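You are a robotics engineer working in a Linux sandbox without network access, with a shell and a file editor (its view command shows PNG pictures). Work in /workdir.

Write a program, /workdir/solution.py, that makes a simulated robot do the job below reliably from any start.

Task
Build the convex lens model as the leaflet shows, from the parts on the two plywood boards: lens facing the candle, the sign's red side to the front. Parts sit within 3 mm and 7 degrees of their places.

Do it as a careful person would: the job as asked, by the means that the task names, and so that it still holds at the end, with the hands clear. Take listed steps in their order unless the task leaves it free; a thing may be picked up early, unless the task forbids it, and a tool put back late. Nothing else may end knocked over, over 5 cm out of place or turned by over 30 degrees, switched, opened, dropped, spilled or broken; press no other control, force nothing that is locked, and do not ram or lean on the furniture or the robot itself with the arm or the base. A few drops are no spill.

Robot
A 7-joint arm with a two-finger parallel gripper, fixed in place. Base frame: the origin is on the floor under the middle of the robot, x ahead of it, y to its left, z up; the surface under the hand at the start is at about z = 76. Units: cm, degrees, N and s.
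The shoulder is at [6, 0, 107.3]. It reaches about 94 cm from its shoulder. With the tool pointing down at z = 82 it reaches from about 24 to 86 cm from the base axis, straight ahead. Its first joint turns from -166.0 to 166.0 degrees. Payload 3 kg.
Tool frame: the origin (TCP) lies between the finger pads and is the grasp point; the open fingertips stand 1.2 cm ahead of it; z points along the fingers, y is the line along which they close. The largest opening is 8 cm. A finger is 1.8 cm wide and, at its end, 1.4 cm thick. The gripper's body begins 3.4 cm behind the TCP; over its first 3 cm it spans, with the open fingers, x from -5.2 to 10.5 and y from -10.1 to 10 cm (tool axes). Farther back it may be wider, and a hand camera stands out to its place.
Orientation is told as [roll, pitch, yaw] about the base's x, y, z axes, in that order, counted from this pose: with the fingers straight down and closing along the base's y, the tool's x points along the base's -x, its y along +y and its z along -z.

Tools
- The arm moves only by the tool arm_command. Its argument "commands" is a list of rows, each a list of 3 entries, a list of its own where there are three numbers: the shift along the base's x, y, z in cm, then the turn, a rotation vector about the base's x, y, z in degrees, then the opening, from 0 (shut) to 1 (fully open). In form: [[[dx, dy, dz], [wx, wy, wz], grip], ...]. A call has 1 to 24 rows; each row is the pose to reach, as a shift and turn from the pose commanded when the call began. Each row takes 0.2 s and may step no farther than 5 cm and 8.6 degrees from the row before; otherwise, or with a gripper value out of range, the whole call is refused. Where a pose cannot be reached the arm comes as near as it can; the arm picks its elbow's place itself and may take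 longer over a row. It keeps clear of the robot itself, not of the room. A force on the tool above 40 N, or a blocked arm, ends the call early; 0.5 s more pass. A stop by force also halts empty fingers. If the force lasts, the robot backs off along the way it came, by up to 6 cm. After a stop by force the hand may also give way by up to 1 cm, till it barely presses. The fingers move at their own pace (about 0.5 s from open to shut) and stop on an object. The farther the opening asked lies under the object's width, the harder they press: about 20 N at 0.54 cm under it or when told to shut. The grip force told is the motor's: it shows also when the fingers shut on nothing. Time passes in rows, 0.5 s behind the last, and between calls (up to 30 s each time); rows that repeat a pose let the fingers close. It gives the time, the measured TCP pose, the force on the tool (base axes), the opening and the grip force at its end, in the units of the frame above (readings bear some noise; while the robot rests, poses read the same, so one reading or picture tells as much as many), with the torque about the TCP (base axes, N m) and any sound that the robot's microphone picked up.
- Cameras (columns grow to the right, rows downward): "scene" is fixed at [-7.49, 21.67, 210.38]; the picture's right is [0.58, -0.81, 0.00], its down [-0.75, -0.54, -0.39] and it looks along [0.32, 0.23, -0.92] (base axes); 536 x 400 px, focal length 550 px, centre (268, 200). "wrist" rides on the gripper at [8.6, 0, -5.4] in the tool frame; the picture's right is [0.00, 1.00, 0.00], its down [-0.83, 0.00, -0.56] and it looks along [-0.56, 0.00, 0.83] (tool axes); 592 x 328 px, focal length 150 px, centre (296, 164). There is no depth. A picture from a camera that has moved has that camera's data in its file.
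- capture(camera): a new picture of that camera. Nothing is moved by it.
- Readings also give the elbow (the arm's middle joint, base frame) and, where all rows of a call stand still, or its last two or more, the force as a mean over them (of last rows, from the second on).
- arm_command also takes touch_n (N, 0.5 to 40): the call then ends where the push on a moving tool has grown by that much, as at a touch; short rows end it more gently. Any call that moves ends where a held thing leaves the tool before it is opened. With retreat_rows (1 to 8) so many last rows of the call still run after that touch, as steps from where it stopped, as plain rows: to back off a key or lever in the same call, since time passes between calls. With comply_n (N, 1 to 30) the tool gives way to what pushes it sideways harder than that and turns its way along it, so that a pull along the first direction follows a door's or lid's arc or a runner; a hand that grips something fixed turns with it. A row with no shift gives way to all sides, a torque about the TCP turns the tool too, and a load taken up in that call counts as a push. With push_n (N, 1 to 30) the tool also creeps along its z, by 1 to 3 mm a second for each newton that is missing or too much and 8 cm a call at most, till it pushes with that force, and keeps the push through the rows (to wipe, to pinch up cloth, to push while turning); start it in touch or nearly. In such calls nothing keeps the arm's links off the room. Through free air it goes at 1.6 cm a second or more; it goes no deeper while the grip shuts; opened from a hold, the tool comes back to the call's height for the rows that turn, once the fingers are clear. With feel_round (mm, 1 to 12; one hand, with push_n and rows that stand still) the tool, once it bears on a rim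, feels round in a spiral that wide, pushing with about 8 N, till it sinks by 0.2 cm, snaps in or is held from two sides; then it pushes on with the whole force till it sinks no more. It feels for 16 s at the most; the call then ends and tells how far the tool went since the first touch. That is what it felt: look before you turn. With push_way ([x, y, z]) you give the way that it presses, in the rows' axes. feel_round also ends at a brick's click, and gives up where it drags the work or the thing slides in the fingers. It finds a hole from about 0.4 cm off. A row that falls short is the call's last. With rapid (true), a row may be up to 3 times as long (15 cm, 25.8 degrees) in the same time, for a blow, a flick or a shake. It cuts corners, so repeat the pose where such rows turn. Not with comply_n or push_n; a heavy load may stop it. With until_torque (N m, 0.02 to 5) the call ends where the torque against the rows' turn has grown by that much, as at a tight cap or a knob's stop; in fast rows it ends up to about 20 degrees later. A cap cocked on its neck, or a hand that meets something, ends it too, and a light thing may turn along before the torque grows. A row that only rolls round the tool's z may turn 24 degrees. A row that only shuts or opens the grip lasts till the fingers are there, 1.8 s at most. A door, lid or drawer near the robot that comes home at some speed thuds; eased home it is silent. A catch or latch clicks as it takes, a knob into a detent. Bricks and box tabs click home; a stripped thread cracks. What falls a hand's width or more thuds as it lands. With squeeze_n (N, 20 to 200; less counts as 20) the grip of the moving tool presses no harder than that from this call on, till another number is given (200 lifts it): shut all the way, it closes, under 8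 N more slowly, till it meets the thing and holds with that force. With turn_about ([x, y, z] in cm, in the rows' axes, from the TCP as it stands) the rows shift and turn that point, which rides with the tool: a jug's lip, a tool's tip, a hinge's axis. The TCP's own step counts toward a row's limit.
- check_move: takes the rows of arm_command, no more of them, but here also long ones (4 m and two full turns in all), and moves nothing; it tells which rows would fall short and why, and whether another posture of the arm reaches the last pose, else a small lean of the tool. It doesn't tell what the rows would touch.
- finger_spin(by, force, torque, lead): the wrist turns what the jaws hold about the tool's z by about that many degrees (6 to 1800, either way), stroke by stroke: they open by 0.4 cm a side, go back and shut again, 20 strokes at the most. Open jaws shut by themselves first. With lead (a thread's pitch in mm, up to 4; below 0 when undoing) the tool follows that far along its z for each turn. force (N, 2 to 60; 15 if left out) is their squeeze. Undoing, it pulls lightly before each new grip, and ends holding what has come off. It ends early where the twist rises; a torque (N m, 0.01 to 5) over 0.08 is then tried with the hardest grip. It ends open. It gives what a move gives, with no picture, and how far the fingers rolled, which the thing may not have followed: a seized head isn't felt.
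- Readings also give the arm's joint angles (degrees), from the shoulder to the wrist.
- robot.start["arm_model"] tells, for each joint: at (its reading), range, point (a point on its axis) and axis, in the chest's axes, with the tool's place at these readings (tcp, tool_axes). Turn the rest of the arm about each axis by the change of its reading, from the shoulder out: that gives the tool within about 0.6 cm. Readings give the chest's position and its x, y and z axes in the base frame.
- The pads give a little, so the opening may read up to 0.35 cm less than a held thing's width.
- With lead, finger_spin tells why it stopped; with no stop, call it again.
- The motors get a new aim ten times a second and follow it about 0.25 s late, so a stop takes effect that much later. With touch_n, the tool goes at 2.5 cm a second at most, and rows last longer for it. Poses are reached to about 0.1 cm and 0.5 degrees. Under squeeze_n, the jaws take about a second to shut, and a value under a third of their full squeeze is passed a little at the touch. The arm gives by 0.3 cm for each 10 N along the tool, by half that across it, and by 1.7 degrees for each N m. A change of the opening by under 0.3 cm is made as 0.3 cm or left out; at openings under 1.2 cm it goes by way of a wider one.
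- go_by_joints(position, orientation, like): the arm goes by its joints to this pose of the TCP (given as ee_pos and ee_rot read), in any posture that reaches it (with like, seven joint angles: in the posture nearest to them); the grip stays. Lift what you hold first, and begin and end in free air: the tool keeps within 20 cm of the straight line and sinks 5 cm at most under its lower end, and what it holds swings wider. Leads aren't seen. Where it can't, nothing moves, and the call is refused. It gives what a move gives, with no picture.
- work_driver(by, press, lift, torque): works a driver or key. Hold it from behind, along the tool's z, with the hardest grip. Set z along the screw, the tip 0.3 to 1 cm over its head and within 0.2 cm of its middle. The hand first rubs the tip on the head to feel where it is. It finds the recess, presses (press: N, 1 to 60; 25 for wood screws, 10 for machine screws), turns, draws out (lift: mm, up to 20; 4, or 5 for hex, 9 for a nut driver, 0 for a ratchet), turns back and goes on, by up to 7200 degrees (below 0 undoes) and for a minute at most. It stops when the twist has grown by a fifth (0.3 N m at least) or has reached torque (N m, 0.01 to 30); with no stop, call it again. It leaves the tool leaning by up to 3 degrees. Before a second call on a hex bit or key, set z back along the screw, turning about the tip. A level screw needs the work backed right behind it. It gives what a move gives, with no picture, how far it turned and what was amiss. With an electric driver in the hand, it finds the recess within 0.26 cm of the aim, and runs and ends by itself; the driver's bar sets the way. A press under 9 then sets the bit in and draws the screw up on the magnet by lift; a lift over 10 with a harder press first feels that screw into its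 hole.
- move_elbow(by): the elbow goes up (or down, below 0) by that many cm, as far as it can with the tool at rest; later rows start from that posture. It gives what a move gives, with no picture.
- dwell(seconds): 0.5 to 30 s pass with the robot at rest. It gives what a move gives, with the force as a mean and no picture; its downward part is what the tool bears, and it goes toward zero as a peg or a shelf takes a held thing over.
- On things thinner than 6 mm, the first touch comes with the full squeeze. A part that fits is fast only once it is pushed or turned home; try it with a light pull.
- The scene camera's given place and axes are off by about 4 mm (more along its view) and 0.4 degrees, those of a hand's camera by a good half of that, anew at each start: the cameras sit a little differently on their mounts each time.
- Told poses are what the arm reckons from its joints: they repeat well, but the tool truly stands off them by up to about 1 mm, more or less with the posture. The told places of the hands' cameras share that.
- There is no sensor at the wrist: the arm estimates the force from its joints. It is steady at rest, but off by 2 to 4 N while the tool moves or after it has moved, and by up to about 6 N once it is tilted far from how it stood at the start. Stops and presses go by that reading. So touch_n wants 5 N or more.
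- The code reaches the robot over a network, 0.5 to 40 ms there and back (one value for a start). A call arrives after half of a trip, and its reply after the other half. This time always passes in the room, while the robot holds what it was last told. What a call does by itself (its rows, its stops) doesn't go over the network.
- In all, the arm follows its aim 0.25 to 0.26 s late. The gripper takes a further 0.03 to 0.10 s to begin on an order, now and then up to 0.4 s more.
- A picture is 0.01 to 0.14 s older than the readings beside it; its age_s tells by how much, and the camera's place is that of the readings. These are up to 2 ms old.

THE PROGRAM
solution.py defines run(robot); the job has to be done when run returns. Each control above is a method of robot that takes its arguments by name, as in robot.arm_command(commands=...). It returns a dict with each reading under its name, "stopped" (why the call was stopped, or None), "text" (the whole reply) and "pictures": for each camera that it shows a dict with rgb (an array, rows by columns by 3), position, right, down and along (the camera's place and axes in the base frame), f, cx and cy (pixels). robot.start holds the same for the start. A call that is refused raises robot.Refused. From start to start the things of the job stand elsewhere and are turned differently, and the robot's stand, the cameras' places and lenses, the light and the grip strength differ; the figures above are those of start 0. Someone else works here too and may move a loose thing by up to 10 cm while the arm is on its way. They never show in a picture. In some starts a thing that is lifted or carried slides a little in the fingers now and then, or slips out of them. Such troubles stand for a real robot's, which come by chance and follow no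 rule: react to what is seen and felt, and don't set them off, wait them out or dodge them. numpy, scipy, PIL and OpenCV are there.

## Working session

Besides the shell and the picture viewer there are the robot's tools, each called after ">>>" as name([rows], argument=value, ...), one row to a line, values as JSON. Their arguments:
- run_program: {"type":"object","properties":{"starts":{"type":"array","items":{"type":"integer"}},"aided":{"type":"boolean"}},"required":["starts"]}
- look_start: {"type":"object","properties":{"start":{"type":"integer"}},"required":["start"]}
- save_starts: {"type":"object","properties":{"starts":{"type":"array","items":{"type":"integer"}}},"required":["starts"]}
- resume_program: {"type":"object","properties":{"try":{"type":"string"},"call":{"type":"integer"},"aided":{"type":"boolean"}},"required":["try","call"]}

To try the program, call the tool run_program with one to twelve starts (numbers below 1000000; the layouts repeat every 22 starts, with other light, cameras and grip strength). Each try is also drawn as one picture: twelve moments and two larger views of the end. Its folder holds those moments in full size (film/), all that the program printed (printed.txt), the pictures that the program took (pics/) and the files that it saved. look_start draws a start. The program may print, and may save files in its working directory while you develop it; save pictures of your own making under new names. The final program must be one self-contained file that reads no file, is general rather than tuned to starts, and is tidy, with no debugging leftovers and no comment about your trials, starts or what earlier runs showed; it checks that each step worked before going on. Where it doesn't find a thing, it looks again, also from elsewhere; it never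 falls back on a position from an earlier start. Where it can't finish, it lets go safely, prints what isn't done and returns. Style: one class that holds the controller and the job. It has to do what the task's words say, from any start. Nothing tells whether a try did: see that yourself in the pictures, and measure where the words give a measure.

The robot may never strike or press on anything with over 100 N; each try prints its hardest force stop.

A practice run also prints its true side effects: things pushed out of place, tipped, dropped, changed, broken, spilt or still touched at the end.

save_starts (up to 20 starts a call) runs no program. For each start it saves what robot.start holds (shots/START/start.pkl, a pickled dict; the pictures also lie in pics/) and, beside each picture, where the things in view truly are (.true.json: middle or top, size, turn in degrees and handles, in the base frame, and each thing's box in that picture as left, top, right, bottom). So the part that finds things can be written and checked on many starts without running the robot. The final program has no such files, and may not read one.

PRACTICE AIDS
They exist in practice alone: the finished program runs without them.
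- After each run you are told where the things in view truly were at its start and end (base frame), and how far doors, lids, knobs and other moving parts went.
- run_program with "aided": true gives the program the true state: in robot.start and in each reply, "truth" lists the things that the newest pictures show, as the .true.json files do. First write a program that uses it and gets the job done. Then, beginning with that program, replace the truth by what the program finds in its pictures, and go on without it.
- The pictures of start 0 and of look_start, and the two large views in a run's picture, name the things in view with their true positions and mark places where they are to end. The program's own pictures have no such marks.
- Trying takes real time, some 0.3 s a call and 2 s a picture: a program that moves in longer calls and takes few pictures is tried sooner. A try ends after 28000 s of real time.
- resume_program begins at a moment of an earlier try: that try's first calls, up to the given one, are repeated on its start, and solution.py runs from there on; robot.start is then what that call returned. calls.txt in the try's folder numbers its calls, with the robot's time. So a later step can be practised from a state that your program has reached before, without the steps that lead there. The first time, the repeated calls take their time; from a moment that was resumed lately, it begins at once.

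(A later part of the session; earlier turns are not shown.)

```bash
cd /workdir; echo S0; awk '$1>=150 && $1<=215 || $1>=329 && $1<=385' runs/022_start0/log.txt | grep -v "measure base\|STOP" | cut -c1-150 | head -42; echo S1;  awk '$1>=465 && $1<=484' runs/022_start1/log.txt | cut -c1-150; echo S2; awk '$1>=70 && $1<=103' runs/022_start2/log.txt | cut -c1-150;  echo S4; awk '$1>=130 && $1<=153' runs/022_start4/log.txt | cut -c1-150
```

```text
S0
159  measure second block [23] True 0.87 d[-0.3  0.   0. ]mm r[ 0.  -0.  -0.2]
163  measure second block [23, 24] True 0.86 d[-0.3  0.1  0. ]mm r[ 0.  -0.  -0.1]
169    true in hand [ 0.53 -0.    1.28] noted [0.52 0.   1.2 ]
169  held [25] 0.55 d[-0.2 -0.8 -0. ]mm r[-0.   0.1  0. ] y -0.08 w 2.38
169  picked w 2.38 19.9
177    true in hand [ 0.61 -0.06  1.34] noted [ 0.49 -0.08  1.2 ]
177  held [26] 0.59 d[ 0.2 -0.6  0. ]mm r[ 0. -0. -0.] y -0.06 w 2.38
181  LOWER from d[-0.   0.  14.6]mm r[ 0. -0.  0.] -> d[-0.1  1.   0.1]mm r[ 0. -0.  0.] left 0.01 F [-1.3  0.5  4.6]
189  locate second block [27] 12 [30.63 59.48 79.73] h-109.8 t90.0 ['0.91/1.15', '0.72/1.36']
195  locate second block [27, 28] 2.5 [30.63 59.36 79.73] h106.0 t90.0 ['1.94/2.47', '1.40/2.69']
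195 PLAN second block [30.63 59.36 79.73] h106.0 t90.0 tool tilt 60.0 grip [-0.6  0.   1.1] station None
202  measure second block [29] True 0.42 d[-0.7 -1.   0.1]mm r[ 0.  -0.   0.2]
206  measure second block [29, 30] True 0.89 d[-0.8 -1.   0.2]mm r[ 0.  -0.  -0.1]
212    true in hand [-0.07  0.01  1.38] noted [0.04 0.   1.32]
212  held [31] 0.89 d[ 0.  -0.4 -0.1]mm r[ 0.   0.1 -0. ] y -0.04 w 2.38
212  picked w 2.38 20.1
329 TROUBLE the second block doesn't go into its place
335    true in hand [-0.11 -0.    1.41] noted [ 0.02 -0.09  1.3 ]
335  held [51] 0.91 d[-0.2 -0.7 -0.2]mm r[0.  0.1 0. ] y -0.07 w 2.38
339  LOWER from d[ 0.1 -0.  14.9]mm r[-0.  0.  0.] -> d[-0.2  0.5 -0.7]mm r[-0.  0.  0.] left -0.07 F [ 0.  -1.5  4.6]
348  locate second block [52] 12 [30.34 59.61 80.19] h-1.6 t0.0 ['1.17/1.61', '0.79/1.28']
354  locate second block [52, 53] 2.5 [30.31 59.56 80.15] h-2.0 t0.0 ['2.39/3.24', '1.62/2.43']
354 PLAN second block [30.31 59.56 80.15] h-2.0 t0.0 tool tilt 0.0 grip [0.  0.  1.1] station None
359  measure second block [54] True 0.71 d[ 0.7 -0.8  0.1]mm r[-0.   0.  -0.1]
364  measure second block [54, 55] True 0.79 d[ 0.9 -1.   0.5]mm r[-0.  -0.  -0.1]
370    true in hand [-0.07  0.02  1.19] noted [0.05 0.   1.03]
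370  held [56] 0.75 d[-0.  -0.7 -0.1]mm r[ 0.   0.1 -0. ] y -0.07 w 2.35
370  picked w 2.35 19.7
373    true in hand [-0.05  0.02  1.22] noted [ 0.05 -0.07  1.02]
373  held [57] 0.71 d[ 0.2 -0.3  0.1]mm r[-0.   0.2 -0. ] y -0.03 w 2.35
375    true in hand [-0.07  0.01  1.23] noted [ 0.07 -0.03  1.04]
375  held [58] 0.72 d[ 0.1 -0.1 -0.1]mm r[ 0.   0.1 -0. ] y -0.01 w 2.35
380  LOWER from d[ 0.7 -0.5 10.7]mm r[0.2 0.1 0.2] -> d[ 0.6  0.5 10.5]mm r[0.2 0.1 0.2] left 1.05 F [-0.4 -0.9  0.6]
382    true in hand [-0.04  0.04  1.23] noted [ 0.06 -0.01  1.02]
382  held [59] 0.72 d[ 0.1 -0.2 -0.1]mm r[ 0.   0.1 -0. ] y -0.02 w 2.35
S1
465  measure screen board [70] True 0.55 d[1.3 1.7 0. ]mm r[-0.  -0.   0.5]
470  measure screen board [70, 71] True 0.69 d[-0.   0.1  0.2]mm r[-0.1 -0.   0. ]
470  measure screen [70, 71] True -0.03 d[0.8 0.8 0.1]mm r[ 0.2  0.1 -0.4]
470 PLAN screen [11.5  72.15 82.24] h-66.0 t1.8 tool tilt 2.0 grip [0.  0.  4.6] station None
475  measure screen [72] True 0.23 d[-0.3 -0.1  0. ]mm r[-0.3 -0.1 -0. ]
479    STOP stopped in row 8: touch;'s line, as far along [2.5, -0.3, 3.5] None w 1.49
482  picked w 1.49 0.0
482 TROUBLE the fingers didn't get round the screen
484  measure screen board [73] True 0.63 d[ 0.1  0.4 -0.5]mm r[-0.   0.1 -0.1]
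S2
70  measure screen board [9, 10] True 0.84 d[2.9 1.4 0.5]mm r[ 0.1 -0.   0. ]
70  locate first block [9, 10] 21 [-3.19 82.89 77.63] h-79.7 t90.0 ['1.54/2.58', '1.54/3.24']
70  locate second block [9, 10] 21 [ 9.05 72.44 79.66] h135.1 t0.0 ['1.54/3.24', '1.06/2.53']
86  locate first block [11] 12 [-3.21 82.9  77.65] h-43.8 t90.0 ['1.05/1.20', '0.82/1.44']
91  locate first block [11, 12] 2.5 [-3.24 82.84 77.66] h-67.0 t90.0 ['2.14/2.75', '1.64/2.75']
91 PLAN first block [-3.24 82.84 77.66] h-67.0 t90.0 tool tilt 20.0 grip [-1.   0.  -0.4] station [ 2.7  78.82 79.75] h30.0 t110.0
102  measure first block [13] False 0.21 d[0. 0. 0.]mm r[0. 0. 0.]
102  picked w 3.61 0.0
102 TROUBLE things have moved round the first block
S4
134  measure base [18, 19, 20] True 0.96 d[0.  0.1 0.1]mm r[ 0.1  0.  -0. ]
134  measure first block [18, 19, 20] True 0.76 d[-0.2  0.4  0.3]mm r[1.  0.3 0. ]
134 INSPECT first block True [0.09 1.04] [-0.06  0.05  0.05]
139  locate second block [21] 12 [17.54 76.36 79.44] h115.9 t0.0 ['0.94/1.46', '0.73/1.11']
147  locate second block [21, 22] 2.5 [17.56 76.43 79.36] h115.8 t0.0 ['2.02/2.73', '1.54/2.04']
147 PLAN second block [17.56 76.43 79.36] h115.8 t0.0 tool tilt 20.0 grip [0.  0.4 1.2] station None
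152  measure second block [23] False -0.07 d[0. 0. 0.]mm r[0. 0. 0.]
152  picked w 3.56 0.1
152 TROUBLE things have moved round the second block
```

```bash
cd /workdir; ls; cat build.sh; wc -l src/*.py; cat solution.py; cat dev.py
```

```text
__pycache__
brief.sh
build.sh
cam.py
cstat.py
dev.py
devtruth.py
devview.py
exp.py
geo.py
main.py
pics
r1.py
replay.py
runs
shots
solution.py
src
start0
t1.py
t2.py
t3.py
t4.py
t5.py
t6.py
t7.py
t8.py
tr.py
up.py
v
#!/bin/bash
cd /workdir; cat src/[a-z]_*.py > main.py
  123 src/a_math.py
   18 src/b_const.py
  222 src/b_shapes.py
  185 src/b_views.py
  192 src/c_arm.py
   57 src/d_look.py
  154 src/e_find.py
  146 src/f_survey.py
  333 src/g_handle.py
 1430 total
import sys; sys.path.insert(0,'/workdir')
from dev import run
import sys,pickle,time,traceback; sys.path.insert(0,'/workdir')
from main import *
np.set_printoptions(precision=2,suppress=True,linewidth=200)
def pv(p): return f"{p[:3,3].round(2)} h{heading(p):.1f} t{angle_between(p[:3,2],Z):.1f}"
def dv(a,b,axes=None):
    A=np.eye(3) if axes is None else axes[:3,:3]
    return f"d{((b[:3,3]-a[:3,3])@A*10).round(1)}mm r{(turn_between(a,b)@A).round(1)}"
TRUE={'block':'slotted block','screen':'white screen board','sign':'red title sign','cup':'slit paper cup','lens':'round glass lens','cap':'green bottle cap','candle':'yellow candle'}
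class Dev(LensModelBuilder):
    def __init__(s,robot):
        s.lines=[];s.shots=[];super().__init__(robot)
    def say(s,*a): s.lines.append(f"{s.reading['clock']:.0f} "+' '.join(map(str,a)))
    def view(s,shot):
        v=super().view(shot); v.id=len(s.shots)
        s.shots.append(dict(shot=shot,reading={k:x for k,x in s.reading.items() if k not in('pictures','truth')},poses={n:t.pose for n,t in s.things.items()},held=s.held and s.held.name,in_hand=s.in_hand,mount=s.mount_error,table=s.table))
        return v
    def command(s,path,hold=0,**o):
        r=super().command(path,hold,**o)
        if r or 'sound' in s.reading['text']: s.say('   STOP',(r or '').replace('the force on the tool changed by as much as was asked; the commanded pose now lies on the row','touch;')[:45],s.reading['force'],s.reading.get('sound'),'w',s.reading['width'])
        return r
    def locate(s,t,views,m,r,*a):
        f=super().locate(t,views,m,r,*a); s.say(' locate',t.name,[getattr(v,'id',-1) for v in views],r,pv(f[0].pose) if f else None,[f"{x.got:.2f}/{x.most:.2f}" for x in f[:2]]); return f
    def agreement(s,*a):
        s.ag=super().agreement(*a); return s.ag
    def measure(s,t,views,*a,**k):
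        p=t.pose;r=super().measure(t,views,*a,**k); s.say(' measure',t.name,[v.id for v in views],r,f"{s.ag:.2f}",dv(p,t.pose,s.base.pose)); return r
    def measure_held(s,v):
        p=s.gripped
        try: return super().measure_held(v)
        finally: s.say(' held',[v.id],f"{s.ag:.2f}",dv(p,s.in_hand),'y',s.in_hand[1,3].round(2),'w',s.reading['width'])
    def plan(s,t,*a):
        way=super().plan(t,*a)
        if not way: s.say('PLAN',t.name,'none'); return way
        g,st=way; s.say('PLAN',t.name,pv(t.pose),'tool tilt',angle_between((t.pose@g)[:3,2],-Z).round(),'grip',g[:3,3].round(1),'station',None if st is None else pv(st)); return g,st
    def pick(s,t,g):
        try: return super().pick(t,g)
        finally: s.say(' picked w',s.reading['width'],s.reading['grasp_force'])
    def lower(s,tool,*a):
        e=dv(tool,s.tool(),s.base.pose);f0=s.reading['force'];r=super().lower(tool,*a); s.say(' LOWER from',e,'->',dv(tool,s.tool(),s.base.pose),f"left {r:.2f}",'F',np.subtract(s.reading['force'],f0).round(1)); return r
    def inspect(s,t):
        r=super().inspect(t); s.say('INSPECT',t.name,r,np.round(s.misplacement(t),2),((invert(s.base.pose)@t.pose)[:3,3]-t.place[:3,3]).round(2)); return r
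    def report(s,t): s.say('TROUBLE',t)
    def look(s):
        r=s.robot.capture(camera="wrist"); v=s.view(r["pictures"]["wrist"]); s.shots[-1]['truth']=tr=r.get('truth')
        if tr and s.held:
            c=[t for t in tr if t['name']==TRUE[s.held.kind]]
            if c:
                c=min(c,key=lambda t:np.linalg.norm(np.subtract(t['centre'],s.tool()[:3,3])))
                s.say('   true in hand',carry(invert(s.tool()),[c['centre']])[0],'noted',s.in_hand[:3,3])
        return v
    def calibrate(s,*a):
        super().calibrate(*a); s.say('calib',dv(np.eye(4),s.mount_error),pv(s.base.pose),f"{s.ag:.2f}")
def run(robot):
    b=Dev(robot)
    try: b.build()
    except Exception: b.lines.append(traceback.format_exc()[-700:]); print(b.lines[-1][-100:])
    for n in PARTS:
        t=b.things[n]
        if not t.seated: b.say('NOT DONE',n)
    pickle.dump([(x['reading']['clock'],x.get('truth')) for x in b.shots],open('truths.pkl','wb'))
    open('log.txt','w').write('\n'.join(b.lines)+'\n'); pickle.dump(b.shots,open('shots.pkl','wb'))
```

```bash
cd /workdir; cat src/a_math.py src/b_const.py src/b_shapes.py
```

```text
"""Builds the convex lens model: finds the parts with the hand camera, then sets them in the leaflet's order.

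Poses are 4 x 4 matrices, often stacked; lengths are in cm and angles in degrees.
"""
from itertools import product
from types import SimpleNamespace

import cv2
import numpy as np
from scipy.spatial.transform import Rotation

X, Y, Z = np.eye(3)
CUBE = np.array(list(product((-1, 1), repeat=3)))


def unit(v):
    return v / (np.linalg.norm(v, axis=-1, keepdims=True) + 1e-12)


def dot(a, b):
    return (a * b).sum(-1)


def frame(axes=np.eye(3), origin=np.zeros(3)):
    axes, origin = np.asarray(axes, float), np.asarray(origin, float)
    pose = np.zeros(np.broadcast_shapes(axes.shape[:-2], origin.shape[:-1]) + (4, 4))
    pose[..., :3, :3], pose[..., :3, 3], pose[..., 3, 3] = axes, origin, 1
    return pose


def shift(x, y=None, z=None):
    return frame(origin=x if y is None else np.stack(np.broadcast_arrays(x, y, z), -1))


def turn(axis, angle=1.0):
    vector = np.asarray(angle, float)[..., None] * axis
    axes = Rotation.from_rotvec(vector.reshape(-1, 3), degrees=True).as_matrix()
    return frame(axes.reshape(vector.shape + (3,)))


def invert(pose):
    axes = np.swapaxes(pose[..., :3, :3], -1, -2)
    return frame(axes, -(axes @ pose[..., :3, 3:])[..., 0])


def carry(pose, points):
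    return np.asarray(points) @ np.swapaxes(pose[..., :3, :3], -1, -2) + pose[..., None, :3, 3]


def chain(*stacks):
    """Every product of one pose from each stack."""
    poses = np.eye(4)[None]
    for stack in stacks:
        poses = (poses[:, None] @ np.reshape(stack, (-1, 4, 4))).reshape(-1, 4, 4)
    return poses


def turn_between(a, b):
    """The rotation vector, in the outer frame's axes, that takes pose a to pose b."""
    return Rotation.from_matrix(b[..., :3, :3] @ np.swapaxes(a[..., :3, :3], -1, -2)).as_rotvec(degrees=True)


def angle_between(a, b):
    return np.degrees(np.arccos(np.clip(dot(unit(a), unit(b)), -1, 1)))


def heading(pose):
    return np.degrees(np.arctan2(pose[..., 1, 0], pose[..., 0, 0]))


def box(xs, ys, zs, pose=np.eye(4)):
    """A box is its pose, with its half sizes in the bottom row."""
    spans = np.array([xs, ys, zs], float)
    solid = pose @ shift(spans.mean(1))
    solid[3, :3] = np.abs(spans[:, 1] - spans[:, 0]) / 2
    return solid


def prism(radius, zs):
    """An eight-sided prism round a circle, as four boxes."""
    return [box((-radius, radius), (-.42 * radius, .42 * radius), zs, turn(Z, a)) for a in (0, 45, 90, 135)]


def carry_boxes(pose, boxes):
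    moved = pose[..., None, :, :] @ frame(boxes[..., :3, :3], boxes[..., :3, 3])
    moved[..., 3, :3] = boxes[..., 3, :3]
    return moved


def box_gaps(movers, fixed, limit):
    """The gap, up to limit, between each of the movers and the nearest fixed box; overlaps are negative."""
    a = movers.reshape(-1, 4, 4)
    gaps, radius = np.full(len(a), float(limit)), np.linalg.norm(a[:, 3, :3], axis=1)
    one, two = [1, 2, 0], [2, 0, 1]
    for b in fixed:
        t, hb = (a[:, :3, 3] - b[:3, 3]) @ b[:3, :3], b[3, :3]
        near = np.flatnonzero(np.linalg.norm(np.maximum(np.abs(t) - hb, 0), axis=1) < radius + limit)
        if not len(near):
            continue
        t, ha, r = t[near], a[near, 3, :3], b[:3, :3].T @ a[near, :3, :3]
        q = np.abs(r)
        faces = np.maximum(np.abs(t) - hb - dot(q, ha[:, None]),
                           np.abs((t[:, :, None] * r).sum(1)) - ha - hb @ q).max(1)
        span = (hb[one, None] * q[:, two] + hb[two, None] * q[:, one]
                + ha[:, None, one] * q[:, :, two] + ha[:, None, two] * q[:, :, one])
        apart = np.abs(t[:, two, None] * r[:, one] - t[:, one, None] * r[:, two]) - span
        edges = np.where(q < .995, apart / np.sqrt(np.maximum(1 - q * q, 1e-3)), -np.inf).max((1, 2))
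        gaps[near] = np.minimum(gaps[near], np.maximum(faces, edges))
    return gaps.reshape(movers.shape[:-2])


def hidden(eye, points, boxes, slack=.25):
    """Whether one of the boxes stands between the eye and each point."""
    blocked = np.zeros(points.shape[:-1], bool)
    sight = np.linalg.norm(points - eye, axis=-1)
    for b in boxes:
        start, ray = (eye - b[:3, 3]) @ b[:3, :3], (points - eye) @ b[:3, :3] + 1e-9
        low, high = (-b[3, :3] - start) / ray, (b[3, :3] - start) / ray
        enter, leave = np.minimum(low, high).max(-1), np.maximum(low, high).min(-1)
        blocked |= (enter < leave) & (leave > 0) & (enter < 1 - slack / sight)
    return blocked


# The hand, in the tool's frame, and the wrist
DOWN = turn(Y, 180)
MAX_OPENING = 8.0
HAND_LENGTH, WRIST_OFFSET, FOREARM_CRANK = 20.7, 8.8, 12.1
FINGER_MARGIN, BODY_MARGIN = .1, .25
FINGERS = np.array([box((-half, half), (side * near, side * far), zs) for side in (-1, 1) for half, near, far, zs in
                    [(.9, 0, 1.45, (-.6, 1.2)), (1.0, .6, 2.1, (-1.5, -.6)), (1.05, 1.0, 2.65, (-3.4, -1.5))]])
HAND = np.array([box((-2.2, 2.2), (-10.2, 10.2), (-5.2, -3.4)), box((-3.1, 3.1), (-10.4, 10.4), (-10.3, -5.2)),
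                 box((-5.2, -2.5), (-1.9, 1.9), (-10, -4.7)), box((3, 8.2), (-1, 1), (-10, -6.6)),
                 box((-1.3, 1.3), (-1.4, 1.4), (-1.3, 1.3), shift(8.9, 0, -6.35) @ turn(Y, -34)),
                 box((-8.8, 4.6), (-4.6, 4.6), (-16, -10.3))])
WRIST = np.array([box((-4.8, 13.3), (-5.5, 5.5), (-7.5, 5.5))])
FOREARM = np.array([box((-28, 5.2), (-12, 12), (-5.5, 5.5))])
HEADROOM = 10.0
STANDOFF = 4.0
SPARE_OPENING = 1.2


# What a camera can see of a thing is a list of marks: spots of one colour and bits of edge.
DARK, WOOD, CARD, GREEN, YELLOW, RED, WHITE, CORNER, OUTLINE, DARK_INSIDE, BRIGHT_INSIDE = range(11)
POINT, TANGENT, FACE, NEXT_FACE, KIND, SIZE = slice(0, 3), slice(3, 6), slice(6, 9), slice(9, 12), 12, 13


def marks(point, tangent, face, next_face, kind, size):
    vectors = np.hstack(np.broadcast_arrays(np.reshape(point, (-1, 3)), tangent, face, next_face))
    return np.column_stack([vectors, np.full(len(vectors), kind), np.full(len(vectors), size)])


def carry_marks(pose, rows):
    turned = (rows[:, :12].reshape(-1, 4, 3) @ pose[:3, :3].T).reshape(-1, 12)
    turned[:, POINT] += pose[:3, 3]
    return np.column_stack([turned, rows[:, 12:]])


def spaced(low, high, step):
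    count = max(round(abs(high - low) / step), 1)
    return low + (high - low) * (np.arange(count) + .5) / count, abs(high - low) / count


def stroke(a, b, face, next_face, kind, step):
    way = np.subtract(b, a)
    along, size = spaced(0, np.linalg.norm(way), step)
    return marks(a + along[:, None] * unit(way), unit(way), face, next_face, kind, size)


def paint(xs, ys, z, colour, step):
    (x, dx), (y, dy) = spaced(*xs, step), spaced(*ys, step)
    return marks(list(product(x, y, [z])), X, Z, Z, colour, dx * dy)


def patch(xs, ys, z, colour, step):
    """A rectangle that is darker or brighter than the face round it."""
    corners = [(xs[0], ys[0], z), (xs[1], ys[0], z), (xs[1], ys[1], z), (xs[0], ys[1], z)]
    kind = DARK_INSIDE if colour == DARK else BRIGHT_INSIDE
    return np.vstack([stroke(corners[i - 1], corners[i], Z, Z, kind, step) for i in range(4)]
                     + [paint(xs, ys, z, colour, 2 * step)])


def cuboid(half, colour, step, bevel=0.0):
    rows = []
    for i in range(3):
        axes, (a, b, c) = np.roll(np.eye(3), i, 0), np.roll(half, -i)
        u, v, w = axes.T
        for side in (-1, 1):
            rows.append(carry_marks(frame(axes * side), paint((-a, a), (-b, b), c, colour, 1.6 * step)))
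            for other in (-1, 1):
                corner = side * (a - bevel) * u + other * (b - bevel) * v
                rows.append(stroke(corner - (c - bevel) * w, corner + (c - bevel) * w, side * u, other * v, CORNER, step))
    return np.vstack(rows)


def revolve(rows, count):
    return np.vstack([carry_marks(pose, rows) for pose in turn(Z, np.arange(count) * 360 / count)])


def ring(radius, z, face, next_face, kind, step):
    count = int(np.clip(2 * np.pi * radius / step, 12, 48))
    return revolve(marks((radius, 0, z), Y, face, next_face, kind, 2 * np.pi * radius / count), count)


def disc(radii, z, face, colour, step):
    places, width = spaced(*radii, 1.6 * step)
    rows = np.vstack([ring(r, z, face, face, colour, 1.6 * step) for r in places])
    rows[:, SIZE] *= width
    return rows


def wall(radii, zs, colour, step):
    """The side of a cylinder or cone: its colour, and the lines along it that may form its outline."""
    a, b = np.array([radii[0], 0, zs[0]]), np.array([radii[1], 0, zs[1]])
    face = unit(np.cross(Y, b - a))
    left, right = turn(Z, [-7.5, 7.5])[:, :3, :3] @ face
    spots = stroke(a, b, face, face, colour, 2 * step)
    spots[:, SIZE] *= np.pi * sum(radii) / 16
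    return np.vstack([revolve(stroke(a, b, left, right, OUTLINE, step), 24), revolve(spots, 16)])


def drum(radii, zs, colour, step):
    side = unit(np.array([zs[1] - zs[0], 0, radii[0] - radii[1]]))
    return np.vstack([wall(radii, zs, colour, step), ring(radii[0], zs[0], -Z, side, CORNER, step),
                      ring(radii[1], zs[1], Z, side, CORNER, step)])


def recolour(rows, face, colour):
    rows[(rows[:, KIND] <= WHITE) & (rows[:, FACE] @ face > .9), KIND] = colour
    return rows


def without(rows, xs, ys, zs):
    spans = np.array([xs, ys, zs])
    return rows[((rows[:, POINT] < spans[:, 0]) | (rows[:, POINT] > spans[:, 1])).any(1)]


def shape(rows, boxes, corners=None, twins=np.eye(4), stances=np.eye(4)):
    """Twins are the turns that leave a thing looking the same; stances are the ways it can rest."""
    boxes = np.array(boxes)
    if corners is None:
        corners = carry(boxes[0], CUBE * boxes[0][3, :3])
    return SimpleNamespace(marks=np.vstack(rows), boxes=boxes, corners=corners, twins=chain(twins),
                           stances=chain(stances), size=np.ptp(corners, axis=0).max())


def rims(*circles):
    return carry(turn(Z, np.arange(0, 360, 22.5)), [(r, 0, z) for r, z in circles]).reshape(-1, 3)


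def slab(half):
    return box(*((-h, h) for h in half))


def make_shapes():
    """Each thing in its own frame. The base and the boards have theirs in the middle of their tops."""
    every = np.arange(0, 360, 15.)
    flip = turn(Z, [0, 180])
    shapes = {}

    plate = carry_marks(shift(0, 0, -1.2), cuboid((18.5, 6.25, 1.2), DARK, 1.0))
    boss = np.vstack([drum((2.9, 2.72), (0, 1.15), CARD, .5), disc((0, 2.72), 1.15, Z, CARD, .5)])
    shapes["base"] = shape(
        [without(plate, (-3.5, 2.5), (-3, 3), (-1, 1)), carry_marks(shift(-.52, 0, 0), boss),
         patch((-16.26, -13.74), (2.14, 4.66), 0, DARK, .25), patch((-16.26, -13.74), (-4.66, -2.14), 0, DARK, .25),
         patch((2, 11.2), (-5.2, -4.8), 0, DARK, .4), carry_marks(shift(14, 0, 0), ring(1.68, 0, Z, Z, DARK_INSIDE, .3)),
         patch((-13.05, -4.5), (-.09, .09), 0, WHITE, .5), patch((3.45, 11.83), (-.09, .09), 0, WHITE, .5),
         patch((-.61, -.43), (3.8, 5.84), 0, WHITE, .3), patch((-.61, -.43), (-5.84, -3.8), 0, WHITE, .3)],
        [box((-18.5, 18.5), (-6.25, 6.25), (-2.4, 0))] + list(carry_boxes(shift(-.52, 0, 0), np.array(prism(2.9, (0, 1.15))))))

    bar = without(cuboid((1.2, 1.2, 1.6), CARD, .25, .04), (-.25, .25), (-2, 2), (0, 2))
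    notch = without(patch((-.205, .205), (0, 1.6), 1.2, DARK, .25), (-.2, .2), (1.59, 2), (0, 2))
    shapes["block"] = shape(
        [bar, without(without(patch((-.205, .205), (-1.2, 1.2), 1.6, DARK, .25), (-1, 1), (1.19, 2), (0, 2)),
                      (-1, 1), (-2, -1.19), (0, 2))] + [carry_marks(t @ turn(X, 90), notch) for t in flip],
        [slab((1.2, 1.2, 1.6))], twins=flip,
        stances=[np.eye(4), turn(X, 90), turn(Y, 90), turn(X, 180)])

    shapes["screen"] = shape([cuboid((5.5, .15, 5.75), WHITE, .5)], [slab((5.5, .15, 5.75))],
                             twins=chain(flip, turn(Y, [0, 180])), stances=[np.eye(4), turn(X, 90)])
    shapes["sign"] = shape([recolour(cuboid((4.5, .15, 2.5), CARD, .4), -Y, RED)], [slab((4.5, .15, 2.5))],
                           stances=turn(X, [0, 90, -90]))

    slope = np.array([.993, 0, .116])
    slit = patch((-2.15, 2.15), (-.34, .34), 7.05, DARK, .2)
    slit[slit[:, KIND] == DARK, SIZE] *= 6
    shapes["cup"] = shape(
        [wall((3.32, 2.5), (.5, 7.6), WHITE, .6), ring(3.48, .12, -Z, slope, CORNER, .5), ring(2.5, 7.6, Z, slope, CORNER, .35),
         without(disc((0, 2.4), 7.05, Z, WHITE, .5), (-3, 3), (-.5, .5), (0, 9)),
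         slit],
        prism(3.5, (0, 1)) + prism(3.25, (1, 3.3)) + prism(3.0, (3.3, 5.5)) + prism(2.75, (5.5, 7.6)),
        rims((3.5, 0), (2.5, 7.6)), flip, [np.eye(4), *chain(turn(Y, 97), turn(Z, [0, 45, 90, 135]))])

    shapes["lens"] = shape([ring(2.5, 0, Z, -Z, CORNER, .35)], prism(2.5, (-.4, .4)), rims((2.5, 0), (.1, .4), (.1, -.4)),
                           chain(turn(Z, every), turn(X, [0, 180])), [turn(Y, 90), np.eye(4)])

    shapes["cap"] = shape(
        [drum((1.6, 1.6), (-.9, .9), GREEN, .25), disc((0, 1.6), -.9, -Z, GREEN, .3), disc((.85, 1.4), .9, Z, WHITE, .25),
         ring(1.43, .9, Z, Z, BRIGHT_INSIDE, .25), ring(.82, .9, Z, Z, DARK_INSIDE, .25)],
        prism(1.6, (-.9, .9)), rims((1.6, -.9), (1.6, .9)), turn(Z, every), turn(Y, [0, 90, 180]))

    shapes["candle"] = shape(
        [drum((.65, .65), (-3.6, 3.05), YELLOW, .3), drum((.65, .22), (3.05, 3.6), YELLOW, .3)],
        prism(.65, (-3.6, 3.6)) + [box((-.1, .1), (-.1, .1), (3.6, 4.4))], rims((.65, -3.6), (.65, 3.05)), turn(Z, every),
        turn(Y, [0, 90]))

    board = carry_marks(shift(0, 0, -.8), cuboid((9.5, 9, .8), WOOD, 1.0))
    solid = [box((-9.5, 9.5), (-9, 9), (-1.6, 0))]
    for name, rows in (("screen board", [board]), ("lens board", [board, patch((-4.4, -3.6), (-6.33, -2.27), 0, DARK, .3)])):
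        for part, (home, place) in STORED.items():
            if home == name:
                standing = without(carry_marks(place, shapes[part].marks), (-20, 20), (-20, 20), (-5, 0))
                standing[:, SIZE] *= np.where(standing[:, KIND] == YELLOW, 5, 1)
                rows.append(standing[standing[:, KIND] != WHITE])
        shapes[name] = shape(rows, solid)

    sheet = turn(X, 60)
    print_ = [without(paint((-21, 21), (0, 29.7), 0, WHITE, 3), (0, 20), (0, 9), (-1, 1)),
              patch((1, 19.2), (1.4, 7.6), 0, DARK, .7), stroke((-21, 0, 0), (-21, 29.7, 0), Z, -Z, CORNER, 1.5),
              stroke((21, 0, 0), (21, 29.7, 0), Z, -Z, CORNER, 1.5), stroke((-21, 29.7, 0), (21, 29.7, 0), Z, -Z, CORNER, 1.5)]
    print_ += [stroke((-20, v, 0), (20, v, 0), Z, Z, CORNER, 2) for v in (.7, 9.4, 18.2, 26.9)]
    print_ += [stroke((u, 9.4, 0), (u, 26.9, 0), Z, Z, CORNER, 2) for u in (-10.1, 0, 10.1)]
    shapes["leaflet"] = shape([carry_marks(sheet, np.vstack(print_))],
                              [box((-15, 15), (-1.8, 20), (-2.3, 0)), box((-21.5, 21.5), (-.5, 30.5), (-3, .5), sheet)])
    return shapes


FIXTURES = ["base", "screen board", "lens board", "leaflet"]
PARTS = ["first block", "second block", "screen", "cup", "lens", "cap", "candle", "sign"]
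# Where parts stand in the slots of their boards, and where they go on the base
STORED = {"screen": ("screen board", shift(0, 5.86, 4.5) @ turn(X, 1.5)), "sign": ("screen board", shift(0, .5, 1.3)),
          "lens": ("lens board", shift(-4, -4.3, 1.3) @ turn(Y, 90)), "candle": ("lens board", shift(5, -5, 2.4))}
PLACES = {"first block": shift(-15, 3.4, .7), "second block": shift(-15, -3.4, .7),
          "screen": shift(-15, 0, 6.4) @ turn(Z, 90), "cup": shift(-.52, 0, 0) @ turn(Z, 90),
          "lens": shift(-.52, 0, 8.3) @ turn(Y, 90), "cap": shift(14, 0, .3), "candle": shift(14, 0, 3.3),
          "sign": shift(6.6, -5, 1.4)}
SHAPES = make_shapes()


def make_grips(name, sides, most_slant, height, depths):
    """Tool poses in a part's frame: by the side it is taken from, the depth of the grip and the tool's slant."""
    slants = np.arange(-most_slant, most_slant + 1, 10)
    poses = np.array([[shift(0, 0, height) @ side @ turn(Y, slants) @ shift(0, 0, depth) @ DOWN for depth in depths]
                      for side in sides])
    costs = np.abs(slants) / 120 + .08 * np.arange(len(depths))[:, None] + np.zeros(poses.shape[:3])
    room = box_gaps(carry_boxes(poses, HAND), SHAPES[name].boxes, 1).min(-1)
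    closings = chain(SHAPES[name].twins, sides)[:, :3, 1]
    return SimpleNamespace(poses=poses.reshape(-1, 4, 4), costs=np.where(room > .3, costs, np.inf).ravel(),
                           slants=len(slants), closings=np.vstack([closings, -closings]))


GRIPS = {"block": make_grips("block", [np.eye(4), turn(Z, 90), turn(X, 90)], 180, 0, (.85, 1.1, 1.3)),
         "screen": make_grips("screen", [np.eye(4)], 40, 4.6, (0, .5)),
         "sign": make_grips("sign", turn(Z, [0, 180]), 50, 1.4, (0, .5)),
         "cup": make_grips("cup", turn(Z, np.arange(0, 180, 15)), 30, 7.0, (0,)),
         "lens": make_grips("lens", [turn(X, 90)], 0, 0, (.8, 1.1)),
         "cap": make_grips("cap", [np.eye(4)], 130, 0, (.6, 1.1, 1.35)),
         "candle": make_grips("candle", [np.eye(4)], 50, 1.9, (0,))}
# How far each part sinks into its place, and flat spots where a part can be set down to be gripped anew
SINKING = {"block": .9, "screen": 1.6, "cup": 1.15, "lens": 1.3, "cap": .6, "candle": 1.5, "sign": 1.1}
SPOTS = {"base": [(-8.5, -3), (-8.5, 3), (7, 2.5), (7, -1.5)], "screen board": [(-5.5, -5.5), (0, -5.5), (5.5, -5.5)],
         "lens board": [(-5, 4), (0, 3), (5, 4), (.5, -4)]}
```

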